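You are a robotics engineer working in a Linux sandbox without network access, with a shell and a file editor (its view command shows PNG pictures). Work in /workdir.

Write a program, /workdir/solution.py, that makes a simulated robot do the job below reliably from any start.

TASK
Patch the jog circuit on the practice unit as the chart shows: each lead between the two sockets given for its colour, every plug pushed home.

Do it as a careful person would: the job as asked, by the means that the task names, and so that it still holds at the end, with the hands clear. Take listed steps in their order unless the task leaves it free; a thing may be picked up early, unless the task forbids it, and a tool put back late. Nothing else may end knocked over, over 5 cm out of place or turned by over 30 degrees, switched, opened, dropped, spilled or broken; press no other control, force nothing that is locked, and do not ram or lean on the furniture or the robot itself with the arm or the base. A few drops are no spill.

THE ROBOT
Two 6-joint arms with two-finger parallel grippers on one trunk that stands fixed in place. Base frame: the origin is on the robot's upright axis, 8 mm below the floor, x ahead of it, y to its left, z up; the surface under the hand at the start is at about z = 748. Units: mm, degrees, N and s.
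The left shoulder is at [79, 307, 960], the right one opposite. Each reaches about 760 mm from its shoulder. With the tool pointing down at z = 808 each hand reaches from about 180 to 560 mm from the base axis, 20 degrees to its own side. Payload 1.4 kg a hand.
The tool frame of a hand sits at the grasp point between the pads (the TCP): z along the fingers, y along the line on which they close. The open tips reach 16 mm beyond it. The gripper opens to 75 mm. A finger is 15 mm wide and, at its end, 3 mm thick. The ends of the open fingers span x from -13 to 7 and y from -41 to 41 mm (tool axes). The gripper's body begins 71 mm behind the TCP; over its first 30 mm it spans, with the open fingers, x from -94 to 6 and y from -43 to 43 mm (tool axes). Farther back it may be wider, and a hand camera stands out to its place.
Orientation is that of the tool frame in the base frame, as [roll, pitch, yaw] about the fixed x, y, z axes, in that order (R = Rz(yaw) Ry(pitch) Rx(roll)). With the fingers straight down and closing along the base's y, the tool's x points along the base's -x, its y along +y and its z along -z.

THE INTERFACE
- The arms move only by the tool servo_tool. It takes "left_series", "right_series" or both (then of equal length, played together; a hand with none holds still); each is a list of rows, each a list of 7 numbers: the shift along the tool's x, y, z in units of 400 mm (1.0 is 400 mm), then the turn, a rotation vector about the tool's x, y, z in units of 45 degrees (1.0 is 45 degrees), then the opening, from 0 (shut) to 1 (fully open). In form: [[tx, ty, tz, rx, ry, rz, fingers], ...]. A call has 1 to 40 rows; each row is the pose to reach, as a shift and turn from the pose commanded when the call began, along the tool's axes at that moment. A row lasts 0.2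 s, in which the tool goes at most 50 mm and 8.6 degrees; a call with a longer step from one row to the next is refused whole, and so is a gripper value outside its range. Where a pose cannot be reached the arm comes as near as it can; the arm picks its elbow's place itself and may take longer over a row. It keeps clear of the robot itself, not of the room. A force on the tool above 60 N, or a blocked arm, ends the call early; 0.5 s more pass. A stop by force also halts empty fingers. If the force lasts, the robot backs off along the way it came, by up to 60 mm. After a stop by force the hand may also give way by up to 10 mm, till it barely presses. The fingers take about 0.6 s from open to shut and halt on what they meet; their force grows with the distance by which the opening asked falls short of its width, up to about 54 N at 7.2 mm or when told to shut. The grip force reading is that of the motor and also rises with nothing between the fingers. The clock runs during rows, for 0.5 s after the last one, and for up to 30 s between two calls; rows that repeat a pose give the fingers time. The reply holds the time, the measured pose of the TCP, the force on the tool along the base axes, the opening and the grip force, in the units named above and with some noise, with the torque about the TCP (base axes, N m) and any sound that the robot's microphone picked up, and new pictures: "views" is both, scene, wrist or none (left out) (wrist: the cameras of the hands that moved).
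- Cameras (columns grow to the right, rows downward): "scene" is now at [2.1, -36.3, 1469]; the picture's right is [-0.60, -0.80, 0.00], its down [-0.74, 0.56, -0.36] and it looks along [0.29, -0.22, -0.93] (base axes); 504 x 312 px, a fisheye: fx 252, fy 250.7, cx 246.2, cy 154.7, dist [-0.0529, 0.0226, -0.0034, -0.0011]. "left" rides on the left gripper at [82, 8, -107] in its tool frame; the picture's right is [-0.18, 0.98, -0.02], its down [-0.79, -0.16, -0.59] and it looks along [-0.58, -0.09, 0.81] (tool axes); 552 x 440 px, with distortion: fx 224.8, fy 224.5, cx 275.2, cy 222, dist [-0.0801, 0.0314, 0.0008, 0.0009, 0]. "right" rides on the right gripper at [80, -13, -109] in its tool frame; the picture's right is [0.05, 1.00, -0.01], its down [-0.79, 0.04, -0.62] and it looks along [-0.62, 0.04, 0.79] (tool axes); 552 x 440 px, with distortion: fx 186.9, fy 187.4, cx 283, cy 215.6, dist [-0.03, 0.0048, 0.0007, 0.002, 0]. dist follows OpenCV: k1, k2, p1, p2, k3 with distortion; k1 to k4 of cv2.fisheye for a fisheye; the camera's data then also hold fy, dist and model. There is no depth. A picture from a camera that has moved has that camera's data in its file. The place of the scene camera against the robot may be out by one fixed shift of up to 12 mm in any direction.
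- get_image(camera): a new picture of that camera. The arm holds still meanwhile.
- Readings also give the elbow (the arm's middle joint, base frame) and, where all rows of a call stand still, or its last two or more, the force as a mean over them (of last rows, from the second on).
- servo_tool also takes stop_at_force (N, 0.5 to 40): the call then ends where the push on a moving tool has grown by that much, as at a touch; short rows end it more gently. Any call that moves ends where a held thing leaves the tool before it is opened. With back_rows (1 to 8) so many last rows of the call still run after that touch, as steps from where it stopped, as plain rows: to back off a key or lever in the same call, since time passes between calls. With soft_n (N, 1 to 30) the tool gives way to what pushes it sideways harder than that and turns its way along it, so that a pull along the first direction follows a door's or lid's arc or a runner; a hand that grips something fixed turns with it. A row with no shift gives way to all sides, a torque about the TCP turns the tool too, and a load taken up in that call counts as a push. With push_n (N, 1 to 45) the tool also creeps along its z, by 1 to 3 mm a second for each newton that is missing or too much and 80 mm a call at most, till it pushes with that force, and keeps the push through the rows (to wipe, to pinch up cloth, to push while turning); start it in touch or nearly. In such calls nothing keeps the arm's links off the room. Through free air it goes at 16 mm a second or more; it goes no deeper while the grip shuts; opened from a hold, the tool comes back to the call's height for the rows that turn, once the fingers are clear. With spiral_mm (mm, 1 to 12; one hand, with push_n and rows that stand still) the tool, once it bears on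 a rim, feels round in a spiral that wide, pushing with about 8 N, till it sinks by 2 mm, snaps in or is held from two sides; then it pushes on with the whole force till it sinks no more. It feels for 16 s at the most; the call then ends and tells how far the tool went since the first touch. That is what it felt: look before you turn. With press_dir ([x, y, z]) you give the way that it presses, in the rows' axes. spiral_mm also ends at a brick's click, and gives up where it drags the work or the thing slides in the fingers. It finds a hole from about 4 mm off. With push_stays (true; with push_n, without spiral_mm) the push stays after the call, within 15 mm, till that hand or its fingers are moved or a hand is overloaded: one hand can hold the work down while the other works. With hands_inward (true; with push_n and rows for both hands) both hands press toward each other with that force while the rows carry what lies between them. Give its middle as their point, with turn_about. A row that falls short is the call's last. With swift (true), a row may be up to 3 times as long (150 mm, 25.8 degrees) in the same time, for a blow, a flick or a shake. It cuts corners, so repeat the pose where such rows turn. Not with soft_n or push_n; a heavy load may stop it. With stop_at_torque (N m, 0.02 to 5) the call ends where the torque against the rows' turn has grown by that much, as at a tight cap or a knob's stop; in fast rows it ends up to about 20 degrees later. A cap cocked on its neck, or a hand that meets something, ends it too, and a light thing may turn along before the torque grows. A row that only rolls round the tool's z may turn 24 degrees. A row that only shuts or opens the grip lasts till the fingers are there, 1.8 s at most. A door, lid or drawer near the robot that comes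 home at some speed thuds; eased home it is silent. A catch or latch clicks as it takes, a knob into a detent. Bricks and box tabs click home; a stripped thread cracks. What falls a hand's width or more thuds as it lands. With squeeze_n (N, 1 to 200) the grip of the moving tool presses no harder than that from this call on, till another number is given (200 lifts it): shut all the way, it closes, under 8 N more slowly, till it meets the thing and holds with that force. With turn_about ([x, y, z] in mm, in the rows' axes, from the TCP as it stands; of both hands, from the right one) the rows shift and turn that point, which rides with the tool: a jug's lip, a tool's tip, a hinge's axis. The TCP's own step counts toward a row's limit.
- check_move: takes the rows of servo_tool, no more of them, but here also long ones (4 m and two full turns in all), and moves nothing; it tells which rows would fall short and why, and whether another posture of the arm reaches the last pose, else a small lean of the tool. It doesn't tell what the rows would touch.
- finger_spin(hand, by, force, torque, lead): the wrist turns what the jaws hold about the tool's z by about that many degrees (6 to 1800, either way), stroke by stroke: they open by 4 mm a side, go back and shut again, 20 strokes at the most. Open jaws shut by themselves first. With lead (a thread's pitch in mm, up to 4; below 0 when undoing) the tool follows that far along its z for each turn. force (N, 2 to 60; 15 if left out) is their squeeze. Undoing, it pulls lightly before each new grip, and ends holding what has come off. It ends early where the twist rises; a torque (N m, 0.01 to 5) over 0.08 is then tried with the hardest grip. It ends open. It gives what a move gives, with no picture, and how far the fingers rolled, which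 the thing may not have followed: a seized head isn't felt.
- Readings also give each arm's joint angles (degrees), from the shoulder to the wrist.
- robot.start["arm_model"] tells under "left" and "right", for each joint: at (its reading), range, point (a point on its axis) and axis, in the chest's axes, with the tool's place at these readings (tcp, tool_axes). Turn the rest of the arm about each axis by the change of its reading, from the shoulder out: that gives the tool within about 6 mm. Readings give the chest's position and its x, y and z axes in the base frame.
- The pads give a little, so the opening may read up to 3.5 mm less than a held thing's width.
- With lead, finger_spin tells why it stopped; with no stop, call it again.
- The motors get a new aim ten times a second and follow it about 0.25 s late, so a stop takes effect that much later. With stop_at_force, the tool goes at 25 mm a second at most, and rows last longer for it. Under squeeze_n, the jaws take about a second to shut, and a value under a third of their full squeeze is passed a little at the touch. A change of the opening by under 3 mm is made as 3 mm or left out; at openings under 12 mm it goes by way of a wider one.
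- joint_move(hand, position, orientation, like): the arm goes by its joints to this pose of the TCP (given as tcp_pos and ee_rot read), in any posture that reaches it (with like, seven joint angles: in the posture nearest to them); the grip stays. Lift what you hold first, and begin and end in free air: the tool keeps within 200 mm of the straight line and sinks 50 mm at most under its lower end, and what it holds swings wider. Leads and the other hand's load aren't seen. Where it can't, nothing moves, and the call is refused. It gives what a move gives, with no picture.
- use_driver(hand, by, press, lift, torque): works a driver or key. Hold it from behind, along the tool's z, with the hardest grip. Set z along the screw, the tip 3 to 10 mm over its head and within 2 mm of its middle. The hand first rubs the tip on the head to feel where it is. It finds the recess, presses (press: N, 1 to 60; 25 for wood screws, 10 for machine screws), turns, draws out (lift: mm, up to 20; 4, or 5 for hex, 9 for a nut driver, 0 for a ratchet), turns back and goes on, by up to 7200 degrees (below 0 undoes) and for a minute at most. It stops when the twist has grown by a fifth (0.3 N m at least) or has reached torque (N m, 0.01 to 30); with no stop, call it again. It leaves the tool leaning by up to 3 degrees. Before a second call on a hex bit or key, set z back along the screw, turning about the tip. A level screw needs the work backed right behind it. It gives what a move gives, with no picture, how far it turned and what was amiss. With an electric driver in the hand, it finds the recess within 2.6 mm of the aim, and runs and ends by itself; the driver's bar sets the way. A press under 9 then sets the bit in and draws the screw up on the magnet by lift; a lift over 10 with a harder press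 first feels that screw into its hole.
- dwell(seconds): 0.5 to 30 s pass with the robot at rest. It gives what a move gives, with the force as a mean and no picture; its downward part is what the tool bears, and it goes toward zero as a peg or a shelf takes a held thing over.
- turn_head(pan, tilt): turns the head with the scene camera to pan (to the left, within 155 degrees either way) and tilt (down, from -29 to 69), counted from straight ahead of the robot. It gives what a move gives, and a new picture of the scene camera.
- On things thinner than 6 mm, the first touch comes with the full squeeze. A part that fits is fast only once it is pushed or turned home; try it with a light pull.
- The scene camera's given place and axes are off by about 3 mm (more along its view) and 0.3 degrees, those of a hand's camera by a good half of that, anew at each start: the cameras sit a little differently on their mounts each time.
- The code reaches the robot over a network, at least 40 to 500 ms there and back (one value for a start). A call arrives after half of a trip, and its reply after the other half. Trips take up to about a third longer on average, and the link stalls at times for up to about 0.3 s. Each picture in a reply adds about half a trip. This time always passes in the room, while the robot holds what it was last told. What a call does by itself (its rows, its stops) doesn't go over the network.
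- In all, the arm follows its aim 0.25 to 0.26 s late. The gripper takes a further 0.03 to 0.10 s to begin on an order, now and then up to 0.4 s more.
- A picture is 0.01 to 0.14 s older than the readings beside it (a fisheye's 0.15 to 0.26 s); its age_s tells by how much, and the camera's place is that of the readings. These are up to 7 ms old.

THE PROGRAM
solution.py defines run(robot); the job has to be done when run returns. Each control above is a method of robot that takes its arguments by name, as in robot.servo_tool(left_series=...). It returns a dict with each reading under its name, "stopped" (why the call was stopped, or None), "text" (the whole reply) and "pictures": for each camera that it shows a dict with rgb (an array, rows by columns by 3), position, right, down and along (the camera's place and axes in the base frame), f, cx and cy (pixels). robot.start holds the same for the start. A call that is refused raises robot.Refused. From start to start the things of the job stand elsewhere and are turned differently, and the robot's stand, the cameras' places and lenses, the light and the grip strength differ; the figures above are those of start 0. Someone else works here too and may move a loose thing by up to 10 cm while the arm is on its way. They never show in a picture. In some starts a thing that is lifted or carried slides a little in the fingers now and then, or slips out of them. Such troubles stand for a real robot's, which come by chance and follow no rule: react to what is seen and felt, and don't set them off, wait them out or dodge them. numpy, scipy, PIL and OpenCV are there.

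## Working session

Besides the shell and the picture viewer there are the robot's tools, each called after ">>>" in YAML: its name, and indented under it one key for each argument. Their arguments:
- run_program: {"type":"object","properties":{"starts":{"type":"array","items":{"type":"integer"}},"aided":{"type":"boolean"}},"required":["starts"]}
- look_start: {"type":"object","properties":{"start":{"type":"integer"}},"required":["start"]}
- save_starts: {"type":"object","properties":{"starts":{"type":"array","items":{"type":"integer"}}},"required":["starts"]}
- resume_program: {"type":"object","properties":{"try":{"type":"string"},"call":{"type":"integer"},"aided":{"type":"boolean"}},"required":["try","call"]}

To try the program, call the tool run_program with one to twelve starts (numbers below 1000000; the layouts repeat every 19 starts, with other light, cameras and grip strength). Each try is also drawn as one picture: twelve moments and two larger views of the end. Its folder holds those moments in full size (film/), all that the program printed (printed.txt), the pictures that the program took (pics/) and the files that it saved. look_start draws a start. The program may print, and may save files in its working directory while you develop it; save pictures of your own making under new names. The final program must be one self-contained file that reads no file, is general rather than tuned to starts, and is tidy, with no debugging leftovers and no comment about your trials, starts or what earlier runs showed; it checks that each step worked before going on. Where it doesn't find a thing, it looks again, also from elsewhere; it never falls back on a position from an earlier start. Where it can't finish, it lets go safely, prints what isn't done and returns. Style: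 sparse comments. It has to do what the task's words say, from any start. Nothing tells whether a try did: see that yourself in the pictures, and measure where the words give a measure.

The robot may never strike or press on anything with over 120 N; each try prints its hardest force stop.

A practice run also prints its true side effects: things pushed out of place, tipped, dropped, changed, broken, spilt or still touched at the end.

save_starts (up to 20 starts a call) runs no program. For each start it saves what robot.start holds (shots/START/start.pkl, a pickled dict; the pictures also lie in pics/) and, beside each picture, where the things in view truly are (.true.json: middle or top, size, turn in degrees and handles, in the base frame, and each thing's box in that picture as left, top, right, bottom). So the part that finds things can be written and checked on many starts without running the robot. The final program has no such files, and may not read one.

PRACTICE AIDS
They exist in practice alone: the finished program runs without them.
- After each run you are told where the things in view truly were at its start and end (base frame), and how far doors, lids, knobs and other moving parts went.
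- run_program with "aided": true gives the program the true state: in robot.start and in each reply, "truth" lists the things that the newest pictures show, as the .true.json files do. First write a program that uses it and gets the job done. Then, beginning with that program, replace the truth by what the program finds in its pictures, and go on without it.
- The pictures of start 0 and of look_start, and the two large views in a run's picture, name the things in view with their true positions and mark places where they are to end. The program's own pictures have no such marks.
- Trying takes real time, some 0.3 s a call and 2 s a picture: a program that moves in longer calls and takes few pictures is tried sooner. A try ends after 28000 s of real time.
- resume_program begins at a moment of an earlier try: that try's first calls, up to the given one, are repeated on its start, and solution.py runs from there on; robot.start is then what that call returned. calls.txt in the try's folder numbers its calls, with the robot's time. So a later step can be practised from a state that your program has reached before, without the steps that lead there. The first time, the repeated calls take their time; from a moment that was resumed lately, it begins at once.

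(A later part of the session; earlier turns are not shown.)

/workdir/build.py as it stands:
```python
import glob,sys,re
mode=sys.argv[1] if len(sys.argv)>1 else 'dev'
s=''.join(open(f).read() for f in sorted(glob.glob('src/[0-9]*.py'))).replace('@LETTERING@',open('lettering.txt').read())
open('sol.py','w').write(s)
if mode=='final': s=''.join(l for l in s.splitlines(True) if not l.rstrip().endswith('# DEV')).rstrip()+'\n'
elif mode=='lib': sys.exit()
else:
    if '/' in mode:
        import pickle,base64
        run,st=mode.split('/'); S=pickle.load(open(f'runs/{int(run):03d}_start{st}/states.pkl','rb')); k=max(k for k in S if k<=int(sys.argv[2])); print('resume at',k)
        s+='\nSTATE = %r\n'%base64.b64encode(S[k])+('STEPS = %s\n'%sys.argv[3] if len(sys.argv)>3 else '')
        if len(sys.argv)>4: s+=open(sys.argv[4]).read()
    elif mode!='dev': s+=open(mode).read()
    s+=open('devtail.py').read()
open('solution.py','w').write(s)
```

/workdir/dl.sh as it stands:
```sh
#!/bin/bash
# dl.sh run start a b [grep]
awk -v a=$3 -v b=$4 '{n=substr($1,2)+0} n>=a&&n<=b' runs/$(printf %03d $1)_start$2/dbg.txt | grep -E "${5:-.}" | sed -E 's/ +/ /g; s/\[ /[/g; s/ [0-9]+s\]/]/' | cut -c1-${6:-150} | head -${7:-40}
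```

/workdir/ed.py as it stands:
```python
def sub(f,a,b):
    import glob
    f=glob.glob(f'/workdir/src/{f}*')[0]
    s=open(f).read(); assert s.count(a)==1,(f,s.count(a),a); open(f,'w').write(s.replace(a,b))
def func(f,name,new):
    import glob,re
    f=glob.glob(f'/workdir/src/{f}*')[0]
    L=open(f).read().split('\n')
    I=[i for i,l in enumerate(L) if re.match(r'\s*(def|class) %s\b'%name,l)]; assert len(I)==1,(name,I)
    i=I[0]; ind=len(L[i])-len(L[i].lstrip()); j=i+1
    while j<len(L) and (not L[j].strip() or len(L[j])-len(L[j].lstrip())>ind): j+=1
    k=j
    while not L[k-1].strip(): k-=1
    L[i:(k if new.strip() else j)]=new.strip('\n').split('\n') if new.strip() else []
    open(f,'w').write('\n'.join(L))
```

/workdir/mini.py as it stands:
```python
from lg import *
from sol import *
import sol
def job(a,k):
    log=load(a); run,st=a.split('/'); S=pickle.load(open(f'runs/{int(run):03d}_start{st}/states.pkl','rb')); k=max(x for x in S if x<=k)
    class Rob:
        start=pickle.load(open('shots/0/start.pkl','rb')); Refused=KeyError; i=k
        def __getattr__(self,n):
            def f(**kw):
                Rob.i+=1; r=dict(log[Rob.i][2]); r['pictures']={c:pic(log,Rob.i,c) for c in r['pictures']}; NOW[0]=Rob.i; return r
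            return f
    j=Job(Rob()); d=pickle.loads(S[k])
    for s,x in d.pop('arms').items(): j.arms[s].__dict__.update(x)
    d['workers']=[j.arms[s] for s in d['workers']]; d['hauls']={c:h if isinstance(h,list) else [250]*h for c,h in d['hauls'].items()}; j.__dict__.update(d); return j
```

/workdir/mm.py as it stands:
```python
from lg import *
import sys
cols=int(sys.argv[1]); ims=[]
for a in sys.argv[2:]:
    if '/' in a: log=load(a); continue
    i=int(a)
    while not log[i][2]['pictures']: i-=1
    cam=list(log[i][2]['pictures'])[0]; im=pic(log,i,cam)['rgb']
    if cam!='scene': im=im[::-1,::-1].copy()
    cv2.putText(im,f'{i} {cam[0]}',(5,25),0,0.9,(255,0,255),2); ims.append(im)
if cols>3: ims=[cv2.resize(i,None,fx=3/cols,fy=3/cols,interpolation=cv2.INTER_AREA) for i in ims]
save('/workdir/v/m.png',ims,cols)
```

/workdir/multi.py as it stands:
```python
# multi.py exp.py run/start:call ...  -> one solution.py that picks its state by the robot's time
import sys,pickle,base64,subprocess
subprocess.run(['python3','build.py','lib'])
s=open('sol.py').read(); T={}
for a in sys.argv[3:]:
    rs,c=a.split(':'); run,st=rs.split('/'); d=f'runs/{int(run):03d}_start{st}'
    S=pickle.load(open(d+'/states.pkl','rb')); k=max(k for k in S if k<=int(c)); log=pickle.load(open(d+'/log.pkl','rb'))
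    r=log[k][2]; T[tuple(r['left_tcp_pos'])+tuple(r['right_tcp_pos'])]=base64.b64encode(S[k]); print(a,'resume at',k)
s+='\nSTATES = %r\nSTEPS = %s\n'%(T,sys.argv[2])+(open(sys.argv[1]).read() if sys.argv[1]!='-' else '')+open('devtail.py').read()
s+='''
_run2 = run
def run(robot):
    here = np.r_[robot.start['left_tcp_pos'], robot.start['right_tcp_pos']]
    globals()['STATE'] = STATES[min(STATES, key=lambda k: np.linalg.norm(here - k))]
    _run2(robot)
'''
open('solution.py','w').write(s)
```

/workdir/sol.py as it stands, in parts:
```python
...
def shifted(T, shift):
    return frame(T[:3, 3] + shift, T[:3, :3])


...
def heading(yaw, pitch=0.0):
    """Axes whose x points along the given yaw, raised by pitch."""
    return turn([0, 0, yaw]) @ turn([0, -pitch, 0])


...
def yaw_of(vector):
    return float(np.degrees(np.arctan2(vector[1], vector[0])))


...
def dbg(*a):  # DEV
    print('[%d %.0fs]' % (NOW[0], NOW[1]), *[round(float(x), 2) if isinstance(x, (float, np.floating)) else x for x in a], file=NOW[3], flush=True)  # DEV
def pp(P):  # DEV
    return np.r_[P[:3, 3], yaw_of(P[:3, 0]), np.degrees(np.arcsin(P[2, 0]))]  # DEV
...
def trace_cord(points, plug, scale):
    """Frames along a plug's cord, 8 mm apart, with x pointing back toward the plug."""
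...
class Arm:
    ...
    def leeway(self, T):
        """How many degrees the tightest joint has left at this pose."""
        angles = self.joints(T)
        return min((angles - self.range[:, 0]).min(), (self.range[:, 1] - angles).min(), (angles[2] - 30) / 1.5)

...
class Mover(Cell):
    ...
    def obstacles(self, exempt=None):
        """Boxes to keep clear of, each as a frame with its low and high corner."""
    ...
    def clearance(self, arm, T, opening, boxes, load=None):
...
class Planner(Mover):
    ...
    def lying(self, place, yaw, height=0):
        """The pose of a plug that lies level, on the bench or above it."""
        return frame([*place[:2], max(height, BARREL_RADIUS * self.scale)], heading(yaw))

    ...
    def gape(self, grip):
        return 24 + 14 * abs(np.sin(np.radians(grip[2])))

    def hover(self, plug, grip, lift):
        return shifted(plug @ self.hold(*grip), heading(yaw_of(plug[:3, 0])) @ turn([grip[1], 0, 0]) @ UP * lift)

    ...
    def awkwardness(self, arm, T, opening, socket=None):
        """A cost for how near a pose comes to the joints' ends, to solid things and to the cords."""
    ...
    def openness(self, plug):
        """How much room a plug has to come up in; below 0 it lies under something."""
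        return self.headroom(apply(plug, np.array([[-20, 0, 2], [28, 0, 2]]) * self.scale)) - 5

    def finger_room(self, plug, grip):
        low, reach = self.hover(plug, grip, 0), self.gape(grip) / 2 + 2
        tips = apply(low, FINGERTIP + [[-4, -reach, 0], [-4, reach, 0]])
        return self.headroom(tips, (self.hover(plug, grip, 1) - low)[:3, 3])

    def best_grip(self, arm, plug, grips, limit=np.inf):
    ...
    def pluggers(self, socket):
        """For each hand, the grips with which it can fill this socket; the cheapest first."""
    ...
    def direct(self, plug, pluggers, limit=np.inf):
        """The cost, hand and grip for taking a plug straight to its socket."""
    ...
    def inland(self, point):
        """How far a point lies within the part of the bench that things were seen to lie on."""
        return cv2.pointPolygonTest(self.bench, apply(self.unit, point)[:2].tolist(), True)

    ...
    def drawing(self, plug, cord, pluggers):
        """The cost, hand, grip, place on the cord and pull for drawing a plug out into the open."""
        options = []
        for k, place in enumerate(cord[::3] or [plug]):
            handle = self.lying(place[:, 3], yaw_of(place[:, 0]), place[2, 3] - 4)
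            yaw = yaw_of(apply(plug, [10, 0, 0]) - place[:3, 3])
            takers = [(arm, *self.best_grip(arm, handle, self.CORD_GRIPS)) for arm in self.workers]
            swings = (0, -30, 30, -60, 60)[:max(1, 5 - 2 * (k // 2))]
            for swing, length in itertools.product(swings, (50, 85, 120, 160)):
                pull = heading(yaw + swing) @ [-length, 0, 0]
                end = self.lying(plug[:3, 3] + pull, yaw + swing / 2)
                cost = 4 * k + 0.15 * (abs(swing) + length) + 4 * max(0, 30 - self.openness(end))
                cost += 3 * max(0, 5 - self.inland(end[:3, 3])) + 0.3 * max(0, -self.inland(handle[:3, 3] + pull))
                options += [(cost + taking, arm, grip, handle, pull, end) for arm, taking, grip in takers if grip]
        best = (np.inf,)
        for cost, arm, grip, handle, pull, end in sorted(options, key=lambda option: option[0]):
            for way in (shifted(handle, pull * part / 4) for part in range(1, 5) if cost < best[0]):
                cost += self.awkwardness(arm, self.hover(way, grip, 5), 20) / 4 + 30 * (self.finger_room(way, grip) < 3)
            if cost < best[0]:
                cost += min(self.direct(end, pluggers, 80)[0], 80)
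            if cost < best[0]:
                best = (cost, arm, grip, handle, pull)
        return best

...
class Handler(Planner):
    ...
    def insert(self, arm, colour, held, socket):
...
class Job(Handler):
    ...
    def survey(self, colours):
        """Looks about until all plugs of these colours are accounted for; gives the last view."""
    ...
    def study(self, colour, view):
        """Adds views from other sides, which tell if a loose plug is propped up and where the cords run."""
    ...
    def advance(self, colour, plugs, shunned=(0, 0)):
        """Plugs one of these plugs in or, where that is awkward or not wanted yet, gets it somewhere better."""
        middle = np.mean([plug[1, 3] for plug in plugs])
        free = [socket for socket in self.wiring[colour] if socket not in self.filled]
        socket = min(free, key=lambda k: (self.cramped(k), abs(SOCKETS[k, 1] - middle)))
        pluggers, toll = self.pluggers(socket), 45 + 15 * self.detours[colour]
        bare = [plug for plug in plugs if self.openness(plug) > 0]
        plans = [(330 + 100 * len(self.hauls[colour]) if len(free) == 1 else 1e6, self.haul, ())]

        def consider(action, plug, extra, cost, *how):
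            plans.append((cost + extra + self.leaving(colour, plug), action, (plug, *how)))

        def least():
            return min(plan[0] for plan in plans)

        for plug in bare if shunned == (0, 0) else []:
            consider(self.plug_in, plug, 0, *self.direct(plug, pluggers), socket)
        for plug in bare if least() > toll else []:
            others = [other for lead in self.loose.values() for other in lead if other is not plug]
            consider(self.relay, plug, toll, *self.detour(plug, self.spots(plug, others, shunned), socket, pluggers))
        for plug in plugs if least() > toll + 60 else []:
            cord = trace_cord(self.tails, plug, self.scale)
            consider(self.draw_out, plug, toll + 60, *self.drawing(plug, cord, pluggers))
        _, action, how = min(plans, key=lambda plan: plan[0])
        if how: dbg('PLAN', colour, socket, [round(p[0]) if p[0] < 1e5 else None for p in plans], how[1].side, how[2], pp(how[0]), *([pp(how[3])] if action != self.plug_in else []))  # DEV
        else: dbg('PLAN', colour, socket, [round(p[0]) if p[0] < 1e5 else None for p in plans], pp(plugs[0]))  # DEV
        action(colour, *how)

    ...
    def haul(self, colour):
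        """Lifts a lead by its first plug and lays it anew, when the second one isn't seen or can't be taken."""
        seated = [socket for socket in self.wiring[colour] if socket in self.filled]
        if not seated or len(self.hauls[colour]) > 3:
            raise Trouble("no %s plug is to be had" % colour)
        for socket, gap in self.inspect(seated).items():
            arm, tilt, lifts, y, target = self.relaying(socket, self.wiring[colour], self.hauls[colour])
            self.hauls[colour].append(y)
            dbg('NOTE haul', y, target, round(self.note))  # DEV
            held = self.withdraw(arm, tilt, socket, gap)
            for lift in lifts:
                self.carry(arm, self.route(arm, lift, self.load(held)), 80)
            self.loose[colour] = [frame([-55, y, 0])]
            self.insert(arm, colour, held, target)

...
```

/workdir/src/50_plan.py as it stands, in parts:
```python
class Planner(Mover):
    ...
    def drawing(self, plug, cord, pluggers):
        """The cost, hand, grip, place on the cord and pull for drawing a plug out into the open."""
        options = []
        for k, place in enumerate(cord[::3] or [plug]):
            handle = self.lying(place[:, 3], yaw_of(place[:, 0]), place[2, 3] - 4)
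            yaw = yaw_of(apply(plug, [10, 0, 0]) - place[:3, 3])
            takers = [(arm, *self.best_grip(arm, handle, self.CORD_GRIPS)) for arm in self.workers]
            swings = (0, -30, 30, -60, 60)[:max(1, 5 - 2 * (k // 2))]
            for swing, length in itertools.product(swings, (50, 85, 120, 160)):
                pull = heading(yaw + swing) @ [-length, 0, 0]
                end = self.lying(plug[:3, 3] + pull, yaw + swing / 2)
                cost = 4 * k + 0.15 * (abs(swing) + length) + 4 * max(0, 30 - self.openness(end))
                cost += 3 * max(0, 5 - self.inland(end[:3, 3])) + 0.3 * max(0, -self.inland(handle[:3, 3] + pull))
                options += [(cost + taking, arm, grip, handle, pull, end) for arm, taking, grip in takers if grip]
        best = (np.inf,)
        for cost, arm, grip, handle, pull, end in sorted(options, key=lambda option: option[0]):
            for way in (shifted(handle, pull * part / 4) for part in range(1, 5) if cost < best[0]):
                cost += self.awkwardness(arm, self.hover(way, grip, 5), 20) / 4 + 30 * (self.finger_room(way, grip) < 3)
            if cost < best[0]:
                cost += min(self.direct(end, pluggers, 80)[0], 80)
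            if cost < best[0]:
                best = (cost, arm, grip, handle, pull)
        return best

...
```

View /workdir/v/m.png

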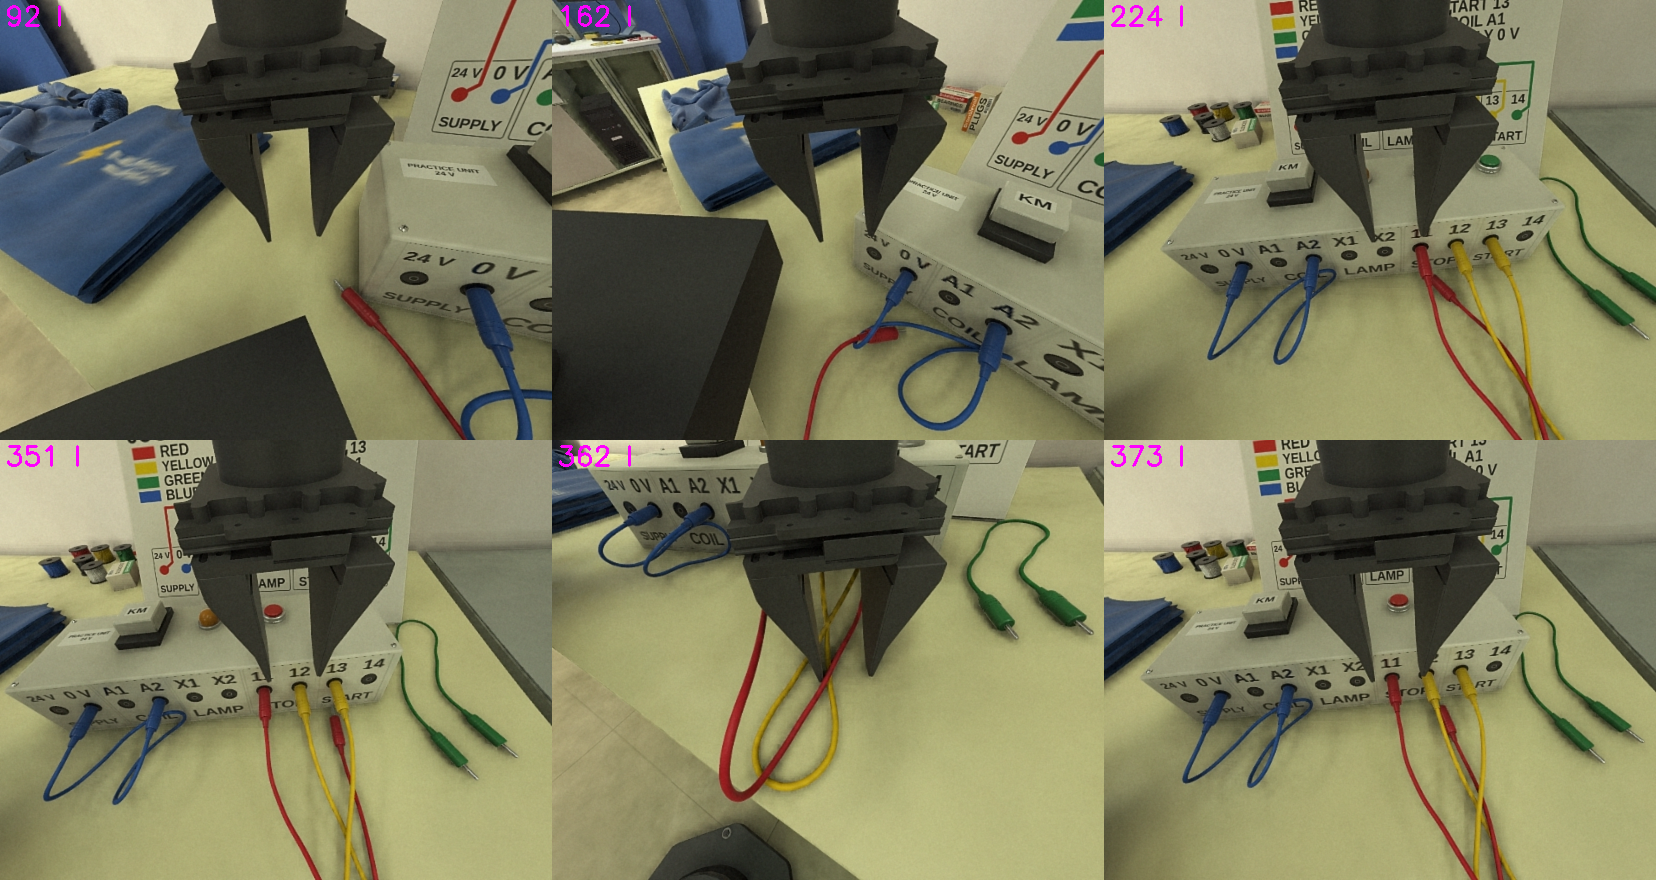

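```bash
cd /workdir && cat > t40.py <<'EOF'
from mini import *
sol.dbg=lambda *a:None
j=job('41/54',93); v=j.survey(['red']); j.study('red',v); p=j.loose['red'][0]; arm=j.arms['left']; print(pp(p),j.openness(p))
def why(p,g):
    T=j.hover(p,g,0); H=j.hover(p,g,60)
    return [round(x) for x in (arm.leeway(T),j.clearance(arm,T,j.gape(g),[]),j.clearance(arm,T,j.gape(g),j.obstacles()),j.clearance(arm,H,j.gape(g),j.obstacles()),j.finger_room(p,g))]
R=[(why(p,g),g) for g in itertools.product((-14,0,14,28,42),(-39,-26,-13,0,13,26,39),(-45,-22,0,22,45,135,158,180,202,225),(-10,0,14))]
R.sort(key=lambda r:-min(r[0][0]-4,*r[0][1:4],r[0][4]-3)); [print(r) for r in R[:6]]
c=trace_cord(j.tails,p,j.scale); print(len(c))
for f in c[::3]:
    h=j.lying(f[:,3],yaw_of(f[:,0]),f[2,3]-4); R=[(why(h,g),g) for _,g in j.CORD_GRIPS]
    R.sort(key=lambda r:-min(r[0][0]-4,*r[0][1:4],r[0][4]-3)); print(pp(f).round(),R[0])
EOF
python3 t40.py; python3 mm.py 3 41/54 91 93 94
```

```text
[ -8.  192.4   5.9  48.1   0. ] 37.549259779862034
([21, 8, -2, 5, 59], (-14, -26, 45, 14))
([9, -2, -2, 3, 60], (14, -26, 45, 14))
([18, 3, -3, 6, 60], (14, -13, 45, 14))
([22, 3, -4, 1, 42], (-14, -26, 22, -10))
([24, 14, -4, 5, 59], (-14, -13, 45, 14))
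([29, 19, -4, -4, 55], (-14, 0, 45, 14))
14
[-33. 165.   7.  47.  -4.] ([17, 3, -5, 8, 24], (0, 0, 180, 6))
[-51. 150.   7.  41.  -1.] ([4, 4, -3, 8, 7], (14, 0, 180, 6))
[-69. 135.   5.  40.   5.] ([16, 10, 0, 5, 0], (0, 0, 180, 6))
[-89. 123.   8.  29.  -6.] ([11, 13, 13, 28, 5], (28, 0, 0, 6))
[-112.  115.    7.   21.    2.] ([11, 5, 5, 24, 24], (14, 0, 0, 6))
```

View /workdir/v/m.png

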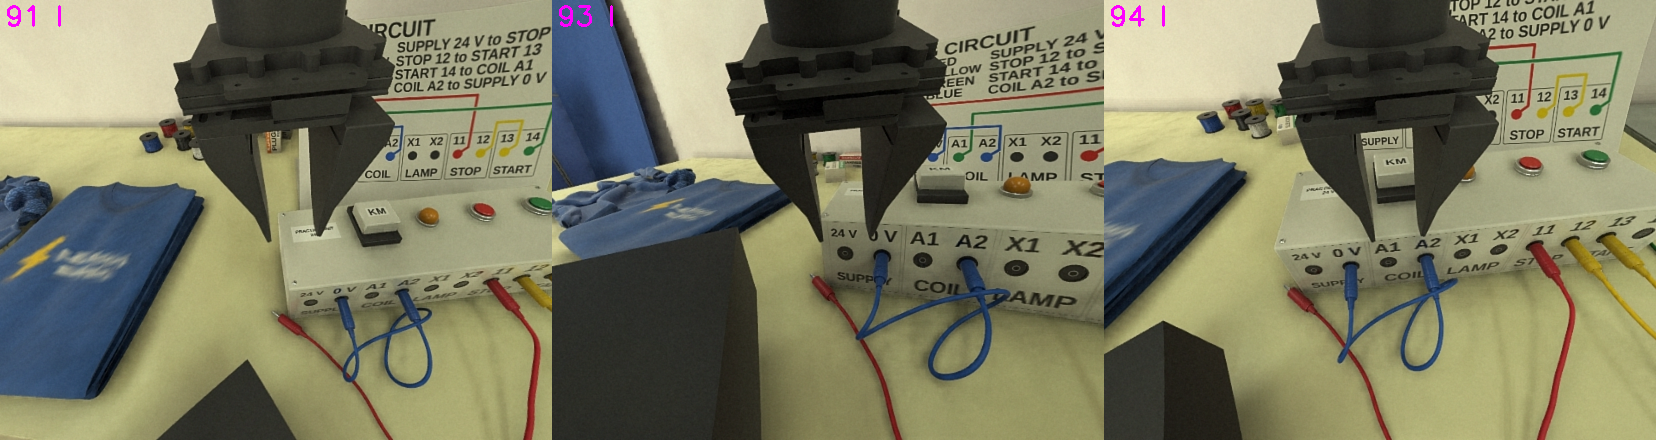

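```bash
cd /workdir && grep -h PLAN runs/039*/dbg.txt runs/040*/dbg.txt runs/041*/dbg.txt | grep -v again | grep "PLAN red" | sed -E 's/ +/ /g' | cut -c1-110; cat > t40.py <<'EOF'
from mini import *
sol.dbg=lambda *a:None
j=job('41/54',93); v=j.survey(['red']); j.study('red',v); p=j.loose['red'][0]; arm=j.arms['left']
c=trace_cord(j.tails,p,j.scale); pl=j.pluggers(0)
cost,arm,grip,handle,pull=j.drawing(p,c,pl); print(cost,grip,pp(handle),pull)
print(j.best_grip(arm,handle,j.CORD_GRIPS),[j.awkwardness(arm,j.hover(shifted(handle,pull*k/4),grip,5),20) for k in range(1,5)])
e=j.lying(p[:3,3]+pull,50); print(j.openness(e),j.inland(e[:3,3]),j.inland(handle[:3,3]+pull))
EOF
python3 t40.py
```

```text
[4 422s] PLAN red 0 [None, None, None, 270, 195, 351, 284] left (14, 0, 180, 0) [ 65. 277.3 5.8 -157.8 0. ] [ 
[27 469s] PLAN red 0 [None, 26, None] left (23, 0, 14, 0) [ 35.5 259.5 5.8 -109.6 -0. ]
[75 553s] PLAN red 6 [330, None] [-15.6 166.5 5.8 -54.1 0. ]
[131 684s] PLAN red 0 [430, None, None, None] [-27.4 186.7 5.8 47.6 0. ]
[192 831s] PLAN red 0 [530, None, None, 221] left (0, 0, 205, 6) [-65.7 160.2 5.8 41.8 0.1] [-109.6 119.6 5.8 
[211 873s] PLAN red 0 [530, 222] left (0, 0, 180, 6) [-114.8 54.5 5.8 68.6 0. ] [-128.6 20.9 5.8 66.6 0. ]
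[232 916s] PLAN red 0 [530, 68] left (23, 16, -27, 0) [-121.9 24.4 5.8 73.2 0. ]
[4 525s] PLAN red 0 [None, None, None, 179, 254, 287, 348] left (14, 0, 180, 0) [ 64.2 280.1 5.9 -157.6 0. ] [
[26 567s] PLAN red 0 [None, 25, None] left (23, 0, 14, 0) [ 35.7 260.6 5.9 -109.4 0. ]
[72 661s] PLAN red 6 [330, None] [-22.3 177.1 10.1 -53.7 -10.2]
[163 942s] PLAN red 6 [430, None] [-21.6 178.5 9.7 -46.9 -21.8]
[197 1023s] PLAN red 6 [530, None] [-21.2 179.1 8.9 -55.1 -8.9]
[230 1090s] PLAN red 6 [630, None] [-21.1 178.7 9.1 -56.1 -8. ]
[283 1192s] PLAN red 0 [730, None, None, 256] left (0, 0, 0, 6) [-37.4 179.3 5.9 47. 0. ] [-140.9 99.5 5.9 25.
[300 1222s] PLAN red 0 [730, None, 186, 295] left (14, 26, 0, 14) [-127.5 108.4 5.9 44. 0. ] [-95. 0. 5.9 -90.
[325 1282s] PLAN red 0 [730, 49] left (23, 8, -14, 0) [-51.8 -23.6 5.9 -48.3 0. ]
[353 1330s] PLAN red 0 [730, 238] left (0, 0, 0, 6) [-29.2 -46.7 5.9 -40. 0. ] [-116.5 17. 5.9 -30. 0. ]
[371 1362s] PLAN red 0 [730, 80] left (23, 0, 27, 0) [-40.2 -9.1 5.8 -23.9 0. ]
[4 524s] PLAN red 6 [None, None, None, 167, 242, 286, 344] left (14, 0, 180, 0) [ 64.1 279.9 5.9 -157.6 0. ] [
[27 574s] PLAN red 6 [None, 20, None] left (31, 0, 14, 0) [ 36.6 258.4 5.9 -109. 0. ]
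[94 701s] PLAN red 0 [330, None, None, 375] [ -8. 192.4 5.9 48.1 0. ]
[164 872s] PLAN red 0 [430, None] [-49.8 124.7 13.2 -36.2 -27.4]
[226 1029s] PLAN red 0 [530, None, None, None] [-24.7 -74.9 5.9 26. 0. ]
[289 1174s] PLAN red 0 [630, None] [-50.3 126.5 12.8 -32.5 -24. ]
[353 1330s] PLAN red 0 [730, 232] left (0, 0, 25, 6) [ -32.4 -129. 5.9 -3. 0. ] [-140. -125.1 9.9 -4.7 0. ]
[375 1368s] PLAN red 0 [730, None, None, None] [ -33.5 -110.7 5.9 6.1 -0. ]
[380 1384s] PLAN red 0 [730, None, None, None] [ -32.9 -110.8 5.9 5.8 -0.1]
[385 1400s] PLAN red 0 [730, None, None, None] [ -33. -110.9 5.9 5.8 -0.1]
[390 1415s] PLAN red 0 [730, None, None, None] [ -33. -110.8 5.9 5.9 -0.1]
[395 1432s] PLAN red 0 [730, None, None, None] [ -33.1 -110.9 5.9 6. -0.1]
270.3690082653392 (14, 0, 0, 6) [-111.9  114.8    5.9   20.6    0. ] [-39.6 -30.5   0. ]
(np.float64(39.44511783343644), (14, 0, 0, 6)) [np.float64(21.126083141466026), np.float64(15.194342268921856), np.float64(13.06752555038986), np.float64(11.424513418802576)]
0.6706448707233381 25.586025250244333 -18.08101294535087
```

```bash
cd /workdir && cat > /tmp/e.py <<'EOF'
import sys; sys.path.insert(0,'/workdir')
from ed import *
sub('60',"330 + 100 * len(self.hauls[colour])","550 + 100 * len(self.hauls[colour])")
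sub('60',"len(self.hauls[colour]) > 3:","len(self.hauls[colour]) > 5:")
sub('50',"swings = (0, -30, 30, -60, 60)[:max(1, 5 - 2 * (k // 2))]","swings = (0, -30, 30, -60, 60)[:5 if k < 2 else 3]")
EOF
python3 /tmp/e.py; python3 build.py lib; python3 t40.py | head -1; wc -l runs/041_start54/calls.txt; sed -n '290,294p' runs/041_start54/calls.txt; python3 multi.py - 99 41/54:93; grep -h "^\[9[01] " runs/041_start54/dbg.txt | cut -c1-40
```

```text
270.3690082653392 (14, 0, 0, 6) [-111.9  114.8    5.9   20.6    0. ] [-39.6 -30.5   0. ]
601 runs/041_start54/calls.txt
290 679.5 s servo_tool
291 680.8 s servo_tool
292 682.0 s servo_tool
293 683.8 s servo_tool
294 687.3 s servo_tool
41/54:93 resume at 90
[90 684s] face left (22, 22) [ 0.4 -0.6 
[90 684s] seated 6 [-0.1  0.7 -0.   0.  
[91 687s] face left (20, 20) [-3.2 -2.8 
[91 687s] survey red [ -8.4 192.1   5.9 
```

```bash
cd /workdir && cat >> t40.py <<'EOF'
yaw=38
for sw in (0,30,60):
  for L in (50,85,120,160,200):
    pull=heading(yaw+sw)@[-L,0,0]; e=j.lying(p[:3,3]+pull,yaw+sw/2)
    print(sw,L,pp(e)[[0,1,3]].round(),*np.round([j.openness(e),j.inland(e[:3,3]),j.inland(handle[:3,3]+pull),j.direct(e,pl,200)[0]]),np.round([j.awkwardness(arm,j.hover(shifted(handle,pull*k/4),grip,5),20) for k in range(1,5)]),np.round([j.finger_room(shifted(handle,pull*k/4),grip) for k in range(1,5)]))
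EOF
python3 t40.py | tail -15
```

```text
0 50 [-47. 162.  38.] 3.0 26.0 -18.0 inf [21. 15. 12. 11.] [32. 42. 51. 62.]
0 85 [-75. 140.  38.] -5.0 26.0 -44.0 inf [16. 12.  9.  6.] [39. 56. 74. 94.]
0 120 [-103.  118.   38.] -0.0 27.0 -71.0 45.0 [14.  9.  5.  9.] [45. 71. 99. 99.]
0 160 [-134.   94.   38.] 26.0 -1.0 -101.0 33.0 [12.  6.  9. inf] [53. 89. 99. 99.]
0 200 [-166.   69.   38.] 51.0 -31.0 -131.0 37.0 [11.  4. inf inf] [62. 99. 99. 99.]
30 50 [-27. 146.  53.] -4.0 51.0 4.0 inf [19.  1. 15. 18.] [27. 31. 38. 47.]
30 85 [-40. 114.  53.] -5.0 69.0 -8.0 inf [ 5. 17. 15. 13.] [30. 42. 56. 70.]
30 120 [-53.  81.  53.] -5.0 81.0 -19.0 inf [10. 18.  8.  0.] [34. 53. 74. 96.]
30 160 [-68.  44.  53.] -5.0 68.0 -32.0 49.0 [16. 16.  0.  0.] [40. 67. 96. 99.]
30 200 [-83.   7.  53.] 19.0 55.0 -45.0 29.0 [18.  0.  0.  3.] [47. 81. 99. 99.]
60 50 [ -1. 143.  68.] -5.0 69.0 29.0 inf [16.  6. 19. 19.] [20. 19. 21. 24.]
60 85 [  4. 108.  68.] 7.0 99.0 36.0 inf [ 7. 20. 17. 15.] [19. 22. 27. 34.]
60 120 [ 9. 74. 68.] -1.0 110.0 43.0 inf [14. 18. 15.  0.] [20. 26. 37. 49.]
60 160 [14. 34. 68.] 7.0 105.0 51.0 inf [18. 16.  0. 54.] [21. 32. 49. 27.]
60 200 [20. -6. 68.] 27.0 100.0 58.0 inf [19.  1. 44. inf] [24. 44. 30. 22.]
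```

```bash
cd /workdir && sed -i 's/itertools.product(swings, (50, 85, 120, 160))/itertools.product(swings, (50, 85, 120, 160, 200))/' src/50_plan.py && python3 multi.py - 99 41/54:93 && python3 t40.py | head -1
```

```text
41/54:93 resume at 90
180.65608014397634 (14, 0, 0, 6) [-111.9  114.8    5.9   20.6    0. ] [ -76.4 -184.8    0. ]
```

>>> resume_program:
  try: "041_start54"
  call: 293
  aided: true

```text
start 54: the program ran to its end; ended at 2460 s after 755 calls; force stops 0; side effects: none; picture: runs/042_start54/film.png
truly, at the start (base frame, mm): red practice lead middle [253.0, 672.0, 749.0]; red practice plug middle [243.0, 545.0, 753.0], turned 170.0 degrees; red practice plug middle [194.0, 554.0, 753.0], turned 170.0 degrees; yellow practice lead middle [316.0, 258.0, 749.0]; yellow practice plug middle [204.0, 328.0, 753.0], turned 49.0 degrees; yellow practice plug middle [240.0, 363.0, 753.0], turned 41.0 degrees; green practice lead middle [646.0, 261.0, 749.0]; green practice plug middle [593.0, 160.0, 753.0], turned -17.0 degrees; blue practice lead middle [382.0, 279.0, 750.0]; blue practice plug middle [426.0, 158.0, 753.0], turned 30.0 degrees; blue practice plug middle [467.0, 179.0, 753.0], turned 30.0 degrees; practice unit middle [421.0, 407.0, 804.0], turned -33.0 degrees; practice stop button middle [489.0, 379.0, 843.0], slid to -0.0 (shut 0.0, open 3.0); red coil middle [610.0, -386.0, 773.0], turned -146.0 degrees; practice start button middle [550.0, 340.0, 843.0], slid to -0.0 (shut 0.0, open 3.0); wiring chart middle [594.0, 529.0, 882.0], turned -40.0 degrees
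truly, at the end (base frame, mm): red practice lead middle [273.0, 291.0, 771.0]; red practice plug middle [429.0, 321.0, 796.0], turned -33.0 degrees; yellow practice lead middle [394.0, 203.0, 774.0]; yellow practice plug middle [490.0, 281.0, 796.0], turned -33.0 degrees; yellow practice plug middle [460.0, 301.0, 796.0], turned -33.0 degrees; green practice lead middle [421.0, 288.0, 805.0]; green practice plug middle [521.0, 262.0, 796.0], turned 159.0 degrees; blue practice lead middle [292.0, 314.0, 782.0]; blue practice plug middle [338.0, 381.0, 796.0], turned 146.0 degrees; practice unit middle [421.0, 407.0, 804.0], turned -33.0 degrees; practice stop button middle [490.0, 380.0, 843.0], slid to -0.0 (shut 0.0, open 3.0); practice start button middle [550.0, 340.0, 843.0], slid to -0.0 (shut 0.0, open 3.0); wiring chart middle [594.0, 529.0, 882.0], turned -40.0 degrees; folded blue work t-shirt middle [47.0, 757.0, 775.0], turned -46.0 degrees; folded blue work t-shirt middle [59.0, 756.0, 756.0], turned -48.0 degrees; red coil middle [610.0, -386.0, 773.0], turned -146.0 degrees
truly, parts that move: practice stop button slides from 0 (shut) to 3 (open) mm: -0 at the start, -0 to -0 on the way, -0 at the end; practice start button slides from 0 (shut) to 3 (open) mm: -0 at the start, -0 to -0 on the way, -0 at the end
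[0, 1, 3, 6, 7, 8, 9] 4
Not done: the green lead. Last trouble: the green plug is not in the fingers.
```

```bash
cd /workdir && python3 sm.py 42 | sed 's/left hand out of reach, appr/OOR/g; s/the left hand did not get where it should/SHORT/g; s/NOTE //g'| cut -c1-450
```

```text
== 042_start54
4 r0 L(0,0,180,6) @-10,190,52 >-90,118,28 <4 draw [ -60. -191.]> 
26 r0 L(14,0,180,6) @-99,27,64 >-116,-6,61 <26 draw [-42. -27.]> 
49 r0 L(23,8,-27,0) @-136,10,64 d-1:-1,0 |e-5,3,3 12:4 16:10* seat0.5 S! S! 
87 g9 L(23,16,-14,0) @-62,-233,-166 d0:-1,1 S! |e-1,-2,1 12:4 <125 held thing left tool; comman> seat-7.7 <settle> <settle> S! seat-7.2 
132 g9 L(31,'again') @-17,-166,0 |e-2,-3,2 12:6 11:11* seat-1.4 S! 
156 g2 L(26,0,27,0) @-78,-286,-128 d0:-3,0 <179 SHORT> <settle> S! 
201 g2 L(31,0,0,0) @-78,-284,-66 d-1:-2,0 <223 the left hand does not line up with the socket> S! 
243 g2 L(31,0,0,0) @-75,-279,-42 d-1:-2,-1 |e7,0,-9 12:8 seat22.5 seat10.2 seat13.4 seat-30.0 <281 gone 2> S! <285 ROUTE tight -0.42> 
295 g2 None(None) @-21,82,-59 seat-1.2 <296 haul -210 2 10> 
296 g9 L(31,'again') @-17,-167,0 <317 heard: pop']> <317 pulled 17> |e-2,2,0 12:2 19:10 20:11* seat-5.1 seat-1.9 S! S! S! 
376 g9 None(None) @-65,-108,-123 seat-1.4 <377 haul 250 9 50> 
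377 g2 L(31,'again') @-17,92,0 <395 heard: pop']> <395 pulled 18> |e-1,-2,0 12:4 17:12* seat-0.7 
446 g2 None(None) @-33,110,-10 S! seat-1.2 <447 haul -210 2 90> 
447 g9 L(31,'again') @-17,-166,0 <463 heard: pop']> <463 pulled 15> |e-6,0,-7 12:-5 <497 aim 0 5> |e-6,-1,-7 12:-5 <508 aim 0 8> |e-7,0,-7 12:-5 <522 aim -3 5> |e-6,0,-8 12:-6 <533 aim 3 6> |e-7,0,-8 12:-6 <543 aim -3 8> |e-7,-1,-9 12:-6 <553 aim 3 3> |e-7,0,-9 12:-6 <564 aim 3 9> |e-7,0,-9 12:-6 <576 aim -3 2> |e-7,-1,-9 12:-6 <585 aim -6 6> |e-8,0,-9 12:-6 <596 the green plug doesn't find its socket> S! S! S! <623 raised [12.  1.]> 
623 g9 L(31,8,0,0) @-74,-149,-58 d8:-2,1 <636 the green plug is not in the fingers> S! S! <661 raised [10. 13.]> 
661 g9 L(31,16,0,0) @-72,-145,-25 d5:1,1 |e0,-3,-4 12:7 15:11* seat-0.8 S! 
690 g2 None(None) @-43,-176,115 seat-0.8 <691 haul 250 9 133> 
691 g9 L(31,'again') @-17,-166,0 S! <705 heard: pop']> <705 pulled 15> |e-2,-2,-4 12:6 16:12* seat-4.6 
```

```bash
cd /workdir && ./dl.sh 42 54 87 500 'in hand' 150 16; python3 mm.py 3 42/54 256 266 489
```

```text
[96] in hand [0.6 1.3 0.7 -0. 0.2 2.6] 0.68 [-73.5 -215. 38. -175.2 -3.9] err [-6 4 3 2 0] 11.2
[111] in hand [-0.5 0.7 -1. -0. 0. 0.8] 0.83 [-41.1 -176.1 68.8 -1.2 -0.2] err [-2 -2 2 2 4] 11.0
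[164] in hand [1.3 -0.1 2.4 0. 0.1 -1.1] 0.82 [-80.1 -284.3 42.2 -102.7 -0.2] err [-1 -1 5 -1 0] 11.0
[174] in hand [-1.2 0.3 -2.3 -0. 0.1 7.6] 0.68 [-40.3 72.3 72.8 9.2 0.7] err [-4 2 1 8 2] 11.0
[209] in hand [-0. -0.8 0.1 -0. -0.2 -2. ] 0.84 [-89.9 -279.8 38.6 -92.4 0.7] err [-3 -5 -4 87 16] 11.0
[219] in hand [-1. -0.5 -2.1 0. 0.3 -0.8] 0.81 [-43.3 79.4 70.8 0.9 0.5] err [3 0 -7 -82 16] 11.0
[252] in hand [0.4 -0.8 1. -0. -0.3 -2. ] 0.73 [-86.4 -274.9 38.6 -62. 0.8] err [1 -7 -6 13 22] 11.5
[262] in hand [-1.2 -0.9 -2.4 -0. -0. -1.2] 0.86 [-47.4 79.8 69.6 0.7 0.4] err [6 0 -8 14 21] 11.5
[339] in hand [-0. 0.4 -0.2 0. -0. 1.1] 0.65 [-49.2 93.8 69.4 0.9 0.1] err [-3 2 0 8 8] 11.2
[422] in hand [0.1 0.7 0. -0. 0. 0.6] 0.66 [-46.7 -167.3 72.9 0.6 0.1] err [-1 -2 0 8 6] 11.0
[485] in hand [-3. -0.4 -7. -0. -0. -2.5] 0.64 [-53. 92.8 61.5 -2.6 0.3] err [-6 0 -7 -2 1] 11.0
[497] in hand [-0.5 -1.1 -0.7 0. 0.1 -3.4] 0.66 [-48.1 97.1 45.9 -0.9 0.2] err [-7 -1 -8 -2 1] 11.0
```

View /workdir/v/m.png

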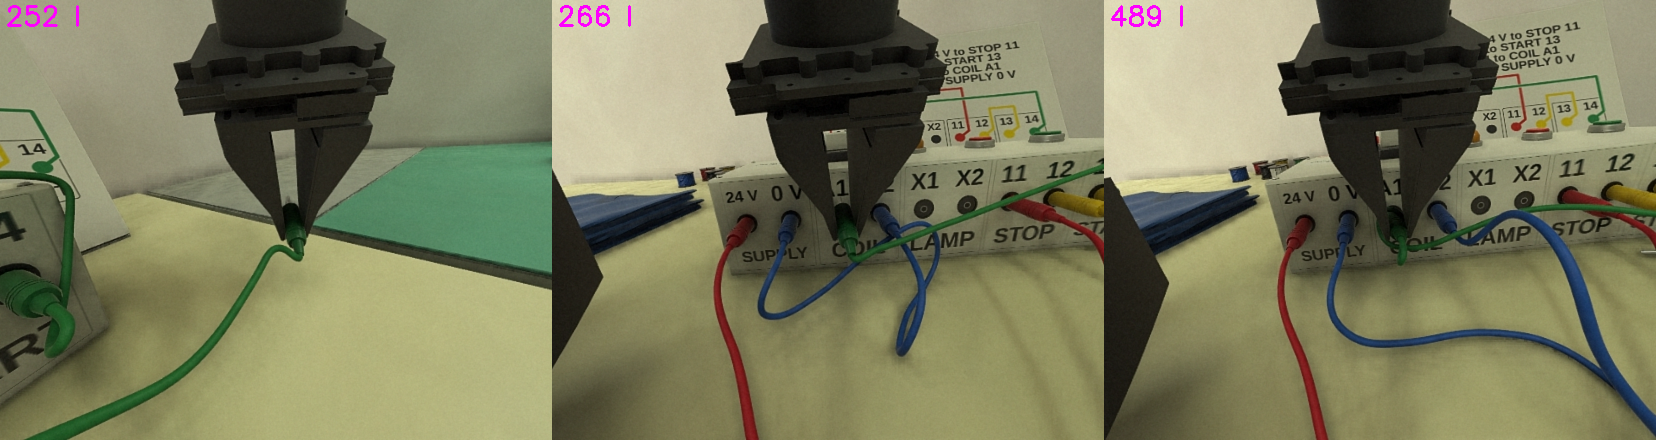

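```bash
cd /workdir && ./dl.sh 42 54 111 128 'press|REPLY' 150 12; ./dl.sh 42 54 174 180 'REPLY|carry|face' 200 8; ./dl.sh 42 54 262 278 'press|REPLY' 150 8; python3 mm.py 3 42/54 154 155 198 39/73 314 315 410
```

```text
[116] press 0 -0.33 [6.4 -0.6 1.2] [0.3 0.5 0. ] True 2.35 [2.4 -4.3 -0.3] False err [-1 -2 1 2 3]
[117] press 5 1.08 [7.8 -0.5 0.4] [0.1 0.3 0.4] True 2.92 [6.4 -2.6 -2.3] False err [-2 -2 1 2 3]
[118] press 9 1.87 [8.6 -0.4 0.3] [0.2 0.5 0.3] True 2.92 [7.4 -0.1 -3.6] False err [-1 -2 1 2 4]
[119] press 11 2.95 [9.6 -0.4 -0.3] [0.2 0.8 0.2] True 2.99 [9.6 -2.5 -6.5] False err [-1 -2 0 3 5]
[120] press 12 3.62 [10.3 -0.2 -0.9] [0.4 0.7 0.4] True 3.45 [9.6 2.2 -6.2] False err [-2 -2 0 3 6]
[121] press -2 3.3 [10. -0.7 0.3] [0.4 0.7 0.3] True -1.01 [-3.2 0.6 4. ] False err [-1 -2 1 2 4]
[122] press 10 4.53 [11.2 -0.9 0. ] [0.2 0.4 0.2] True 2.98 [7. 1.2 -3.5] False err [-1 -2 1 2 5]
[123] press 13 5.17 [11.9 -1. 0.3] [0.4 1.1 0.2] True 3.51 [11.9 -4.3 -5.5] False err [-2 -3 1 2 5]
[124] press 14 4.88 [11.6 -1.1 1.5] [0.7 1.5 0.4] True 3.78 [13.1 -3.7 -7.3] False err [-2 -3 2 1 5]
[125] REPLY ['stopped in row 32 (left hand): the held thing left the tool; the commanded pose is now the measured one']
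[125] press 15 11.48 [18.2 0.7 6.8] [1.7 0.2 1.7] True -0.83 [1.5 0.1 -4.9] False err [5 -2 8 0 5]
[174] face left (17, 17) [8.3 -0.4 -1.3 -0.1 0.1 0.5] 29.25 [380.9 364.8 749.7 56.5] 923.68
[175] face left (18, 18) [3. 0.1 0.1 0. 0.3 0.9] 22.28 [380.1 365.6 749.7 56.5] 923.73
[176] face left (18, 18) [2.3 0.2 -0. -0. 0.4 1. ] 24.0 [379.7 366.1 749.7 56.5] 923.72
[177] face left (18, 18) [1.9 0. 0. -0.1 0.4 1.1] 25.9 [379.4 366.3 749.7 56.4] 923.68
[267] press 0 4.21 [9. 1.9 0. ] [-0.5 0.2 0.3] True 0.14 [1. 4.5 -1.1] False err [7 0 -9 13 21]
[268] press 5 8.45 [13.2 2.4 1. ] [-0.8 -0.3 0.4] True -0.07 [5.3 5.3 -2. ] False err [6 0 -9 14 22]
[269] press 9 8.35 [13.1 3.7 -1.2] [-0.3 1.4 1.1] True 0.38 [4.9 3.5 0.7] False err [6 1 -9 12 20]
[270] press 11 8.33 [13.1 4. -1.4] [-0.1 1.6 1.1] True 0.01 [5.8 3.7 -2.9] False err [6 1 -9 13 20]
[271] press 12 8.38 [13.1 4.2 -0.1] [-0.4 1.5 1.4] True -0.22 [10.2 1. -2.4] False err [6 0 -9 13 20]
[272] press -2 -0.6 [4.2 0.2 -1.6] [1.3 3.6 2.2] True 0.38 [-1.4 1.5 -0.3] False err [6 0 -10 12 19]
[273] press 10 8.53 [13.3 4.4 0.9] [-0.4 -0.5 0.9] True -1.05 [1. 2.4 -1.7] False err [7 0 -9 15 23]
[274] press 13 8.44 [13.2 4.5 -1.7] [0. 1.6 1.6] True -0.84 [8.5 2.5 -2.3] False err [6 0 -9 14 21]
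```

View /workdir/v/m.png

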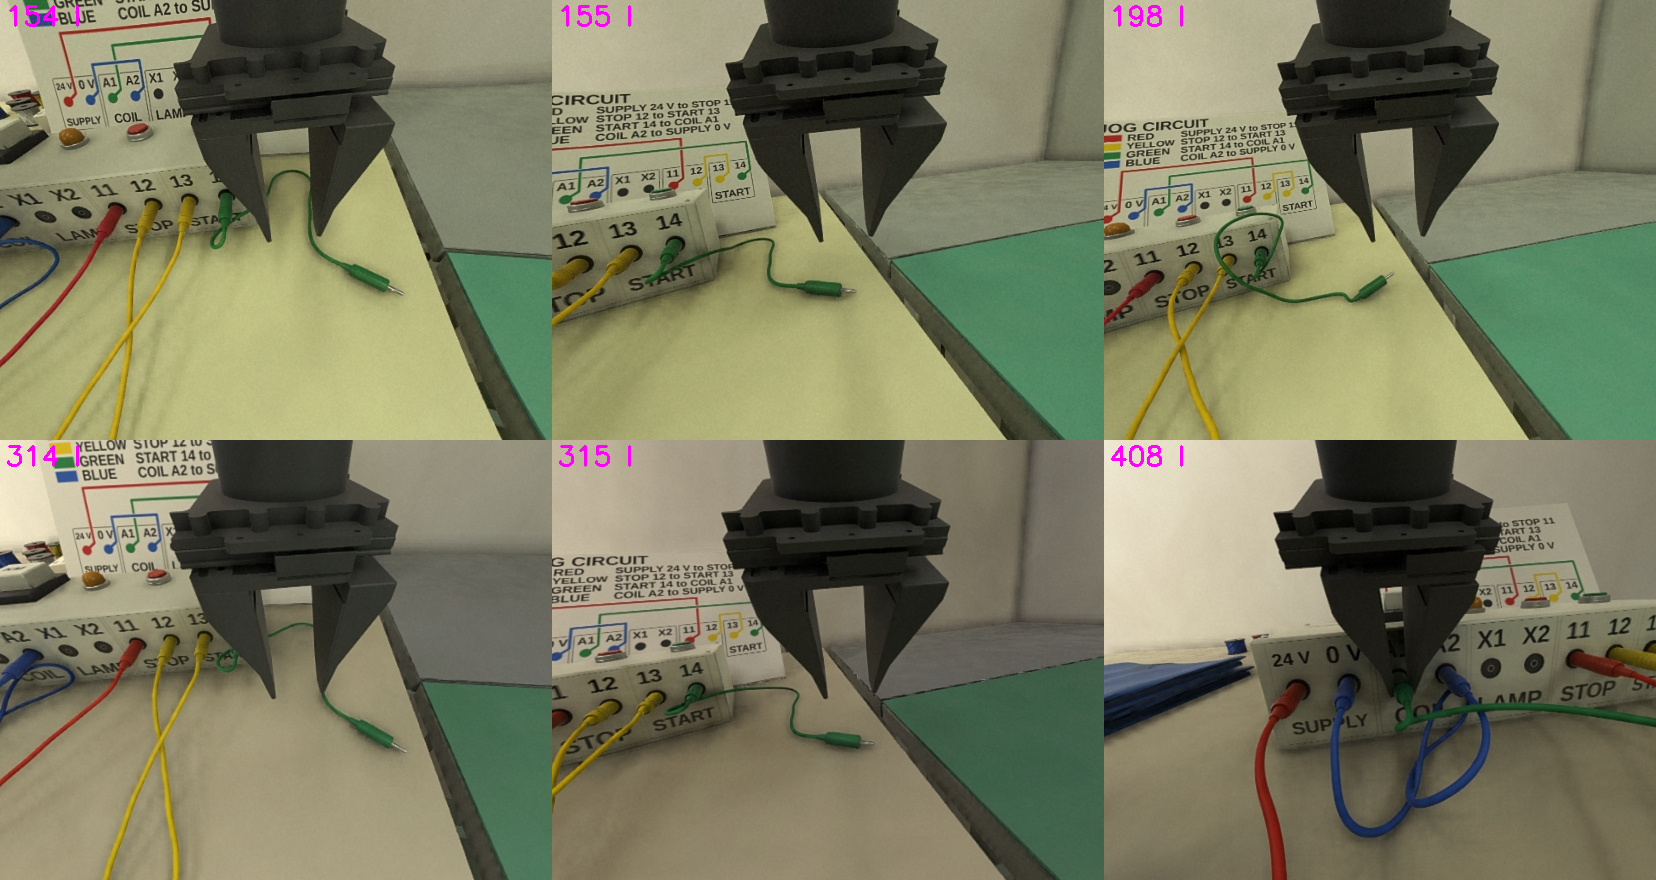

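```bash
cd /workdir && cat > t41.py <<'EOF'
import sys,re,glob,numpy as np
def nums(s): return [float(x) for x in re.findall(r'-?\d+\.?\d*',s)]
P=[]
for run in sys.argv[1:]:
  for d in sorted(glob.glob(f'runs/{int(run):03d}_start*')):
    for l in open(d+'/dbg.txt'):
        m=re.match(r'\[(\d+) \d+s\] press (\S+) (\S+) \[(.*?)\] \[(.*?)\] (\w+) (\S+) \[(.*?)\] (\w+) err (.*)',l)
        if not m: continue
        if float(m[2])==0: P.append([])
        P[-1].append((float(m[2]),float(m[3]),nums(m[4]),m[9]=='True',d[6:],m[1],nums(m[10])))
S,N=[],[]
for p in P:
    for k,s in enumerate(p):
        if s[0]<0 and len(p)>k+1:
            r=(round(p[k-1][1]-s[1],1),round(p[k-1][1]),round(np.hypot(*s[2][1:])))
            (S if p[-1][3] else N).append(r if p[-1][3] else (*r,round(p[-1][1]),s[4],s[5],s[6][:3]))
print(len(S),sorted(S)[-12:]); [print(n) for n in N]
EOF
python3 t41.py 37 38 39 40 41 42
```

```text
130 [(0.1, 10, 5), (0.1, 12, 1), (0.1, 12, 1), (0.1, 13, 1), (0.2, 5, 4), (0.2, 8, 0), (0.2, 8, 3), (0.2, 10, 2), (0.3, 2, 2), (0.3, 9, 1), (0.5, 10, 1), (2.1, 10, 0)]
(0.0, 8, 1, 9, '38_start54', '277', [0.0, -1.0, 0.0])
(0.2, 10, 2, 11, '38_start73', '230', [1.0, 0.0, -1.0])
(-0.0, 7, 0, 11, '40_start54', '115', [-4.0, 2.0, 0.0])
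(0.1, 11, 0, 12, '40_start54', '143', [-2.0, 2.0, 2.0])
(0.3, 4, 1, 11, '42_start54', '121', [-1.0, -2.0, 1.0])
(9.0, 8, 2, 9, '42_start54', '272', [6.0, 0.0, -10.0])
(-0.0, -5, 6, -5, '42_start54', '493', [-6.0, -1.0, -7.0])
(2.6, -5, 6, -5, '42_start54', '518', [-7.0, 0.0, -8.0])
```

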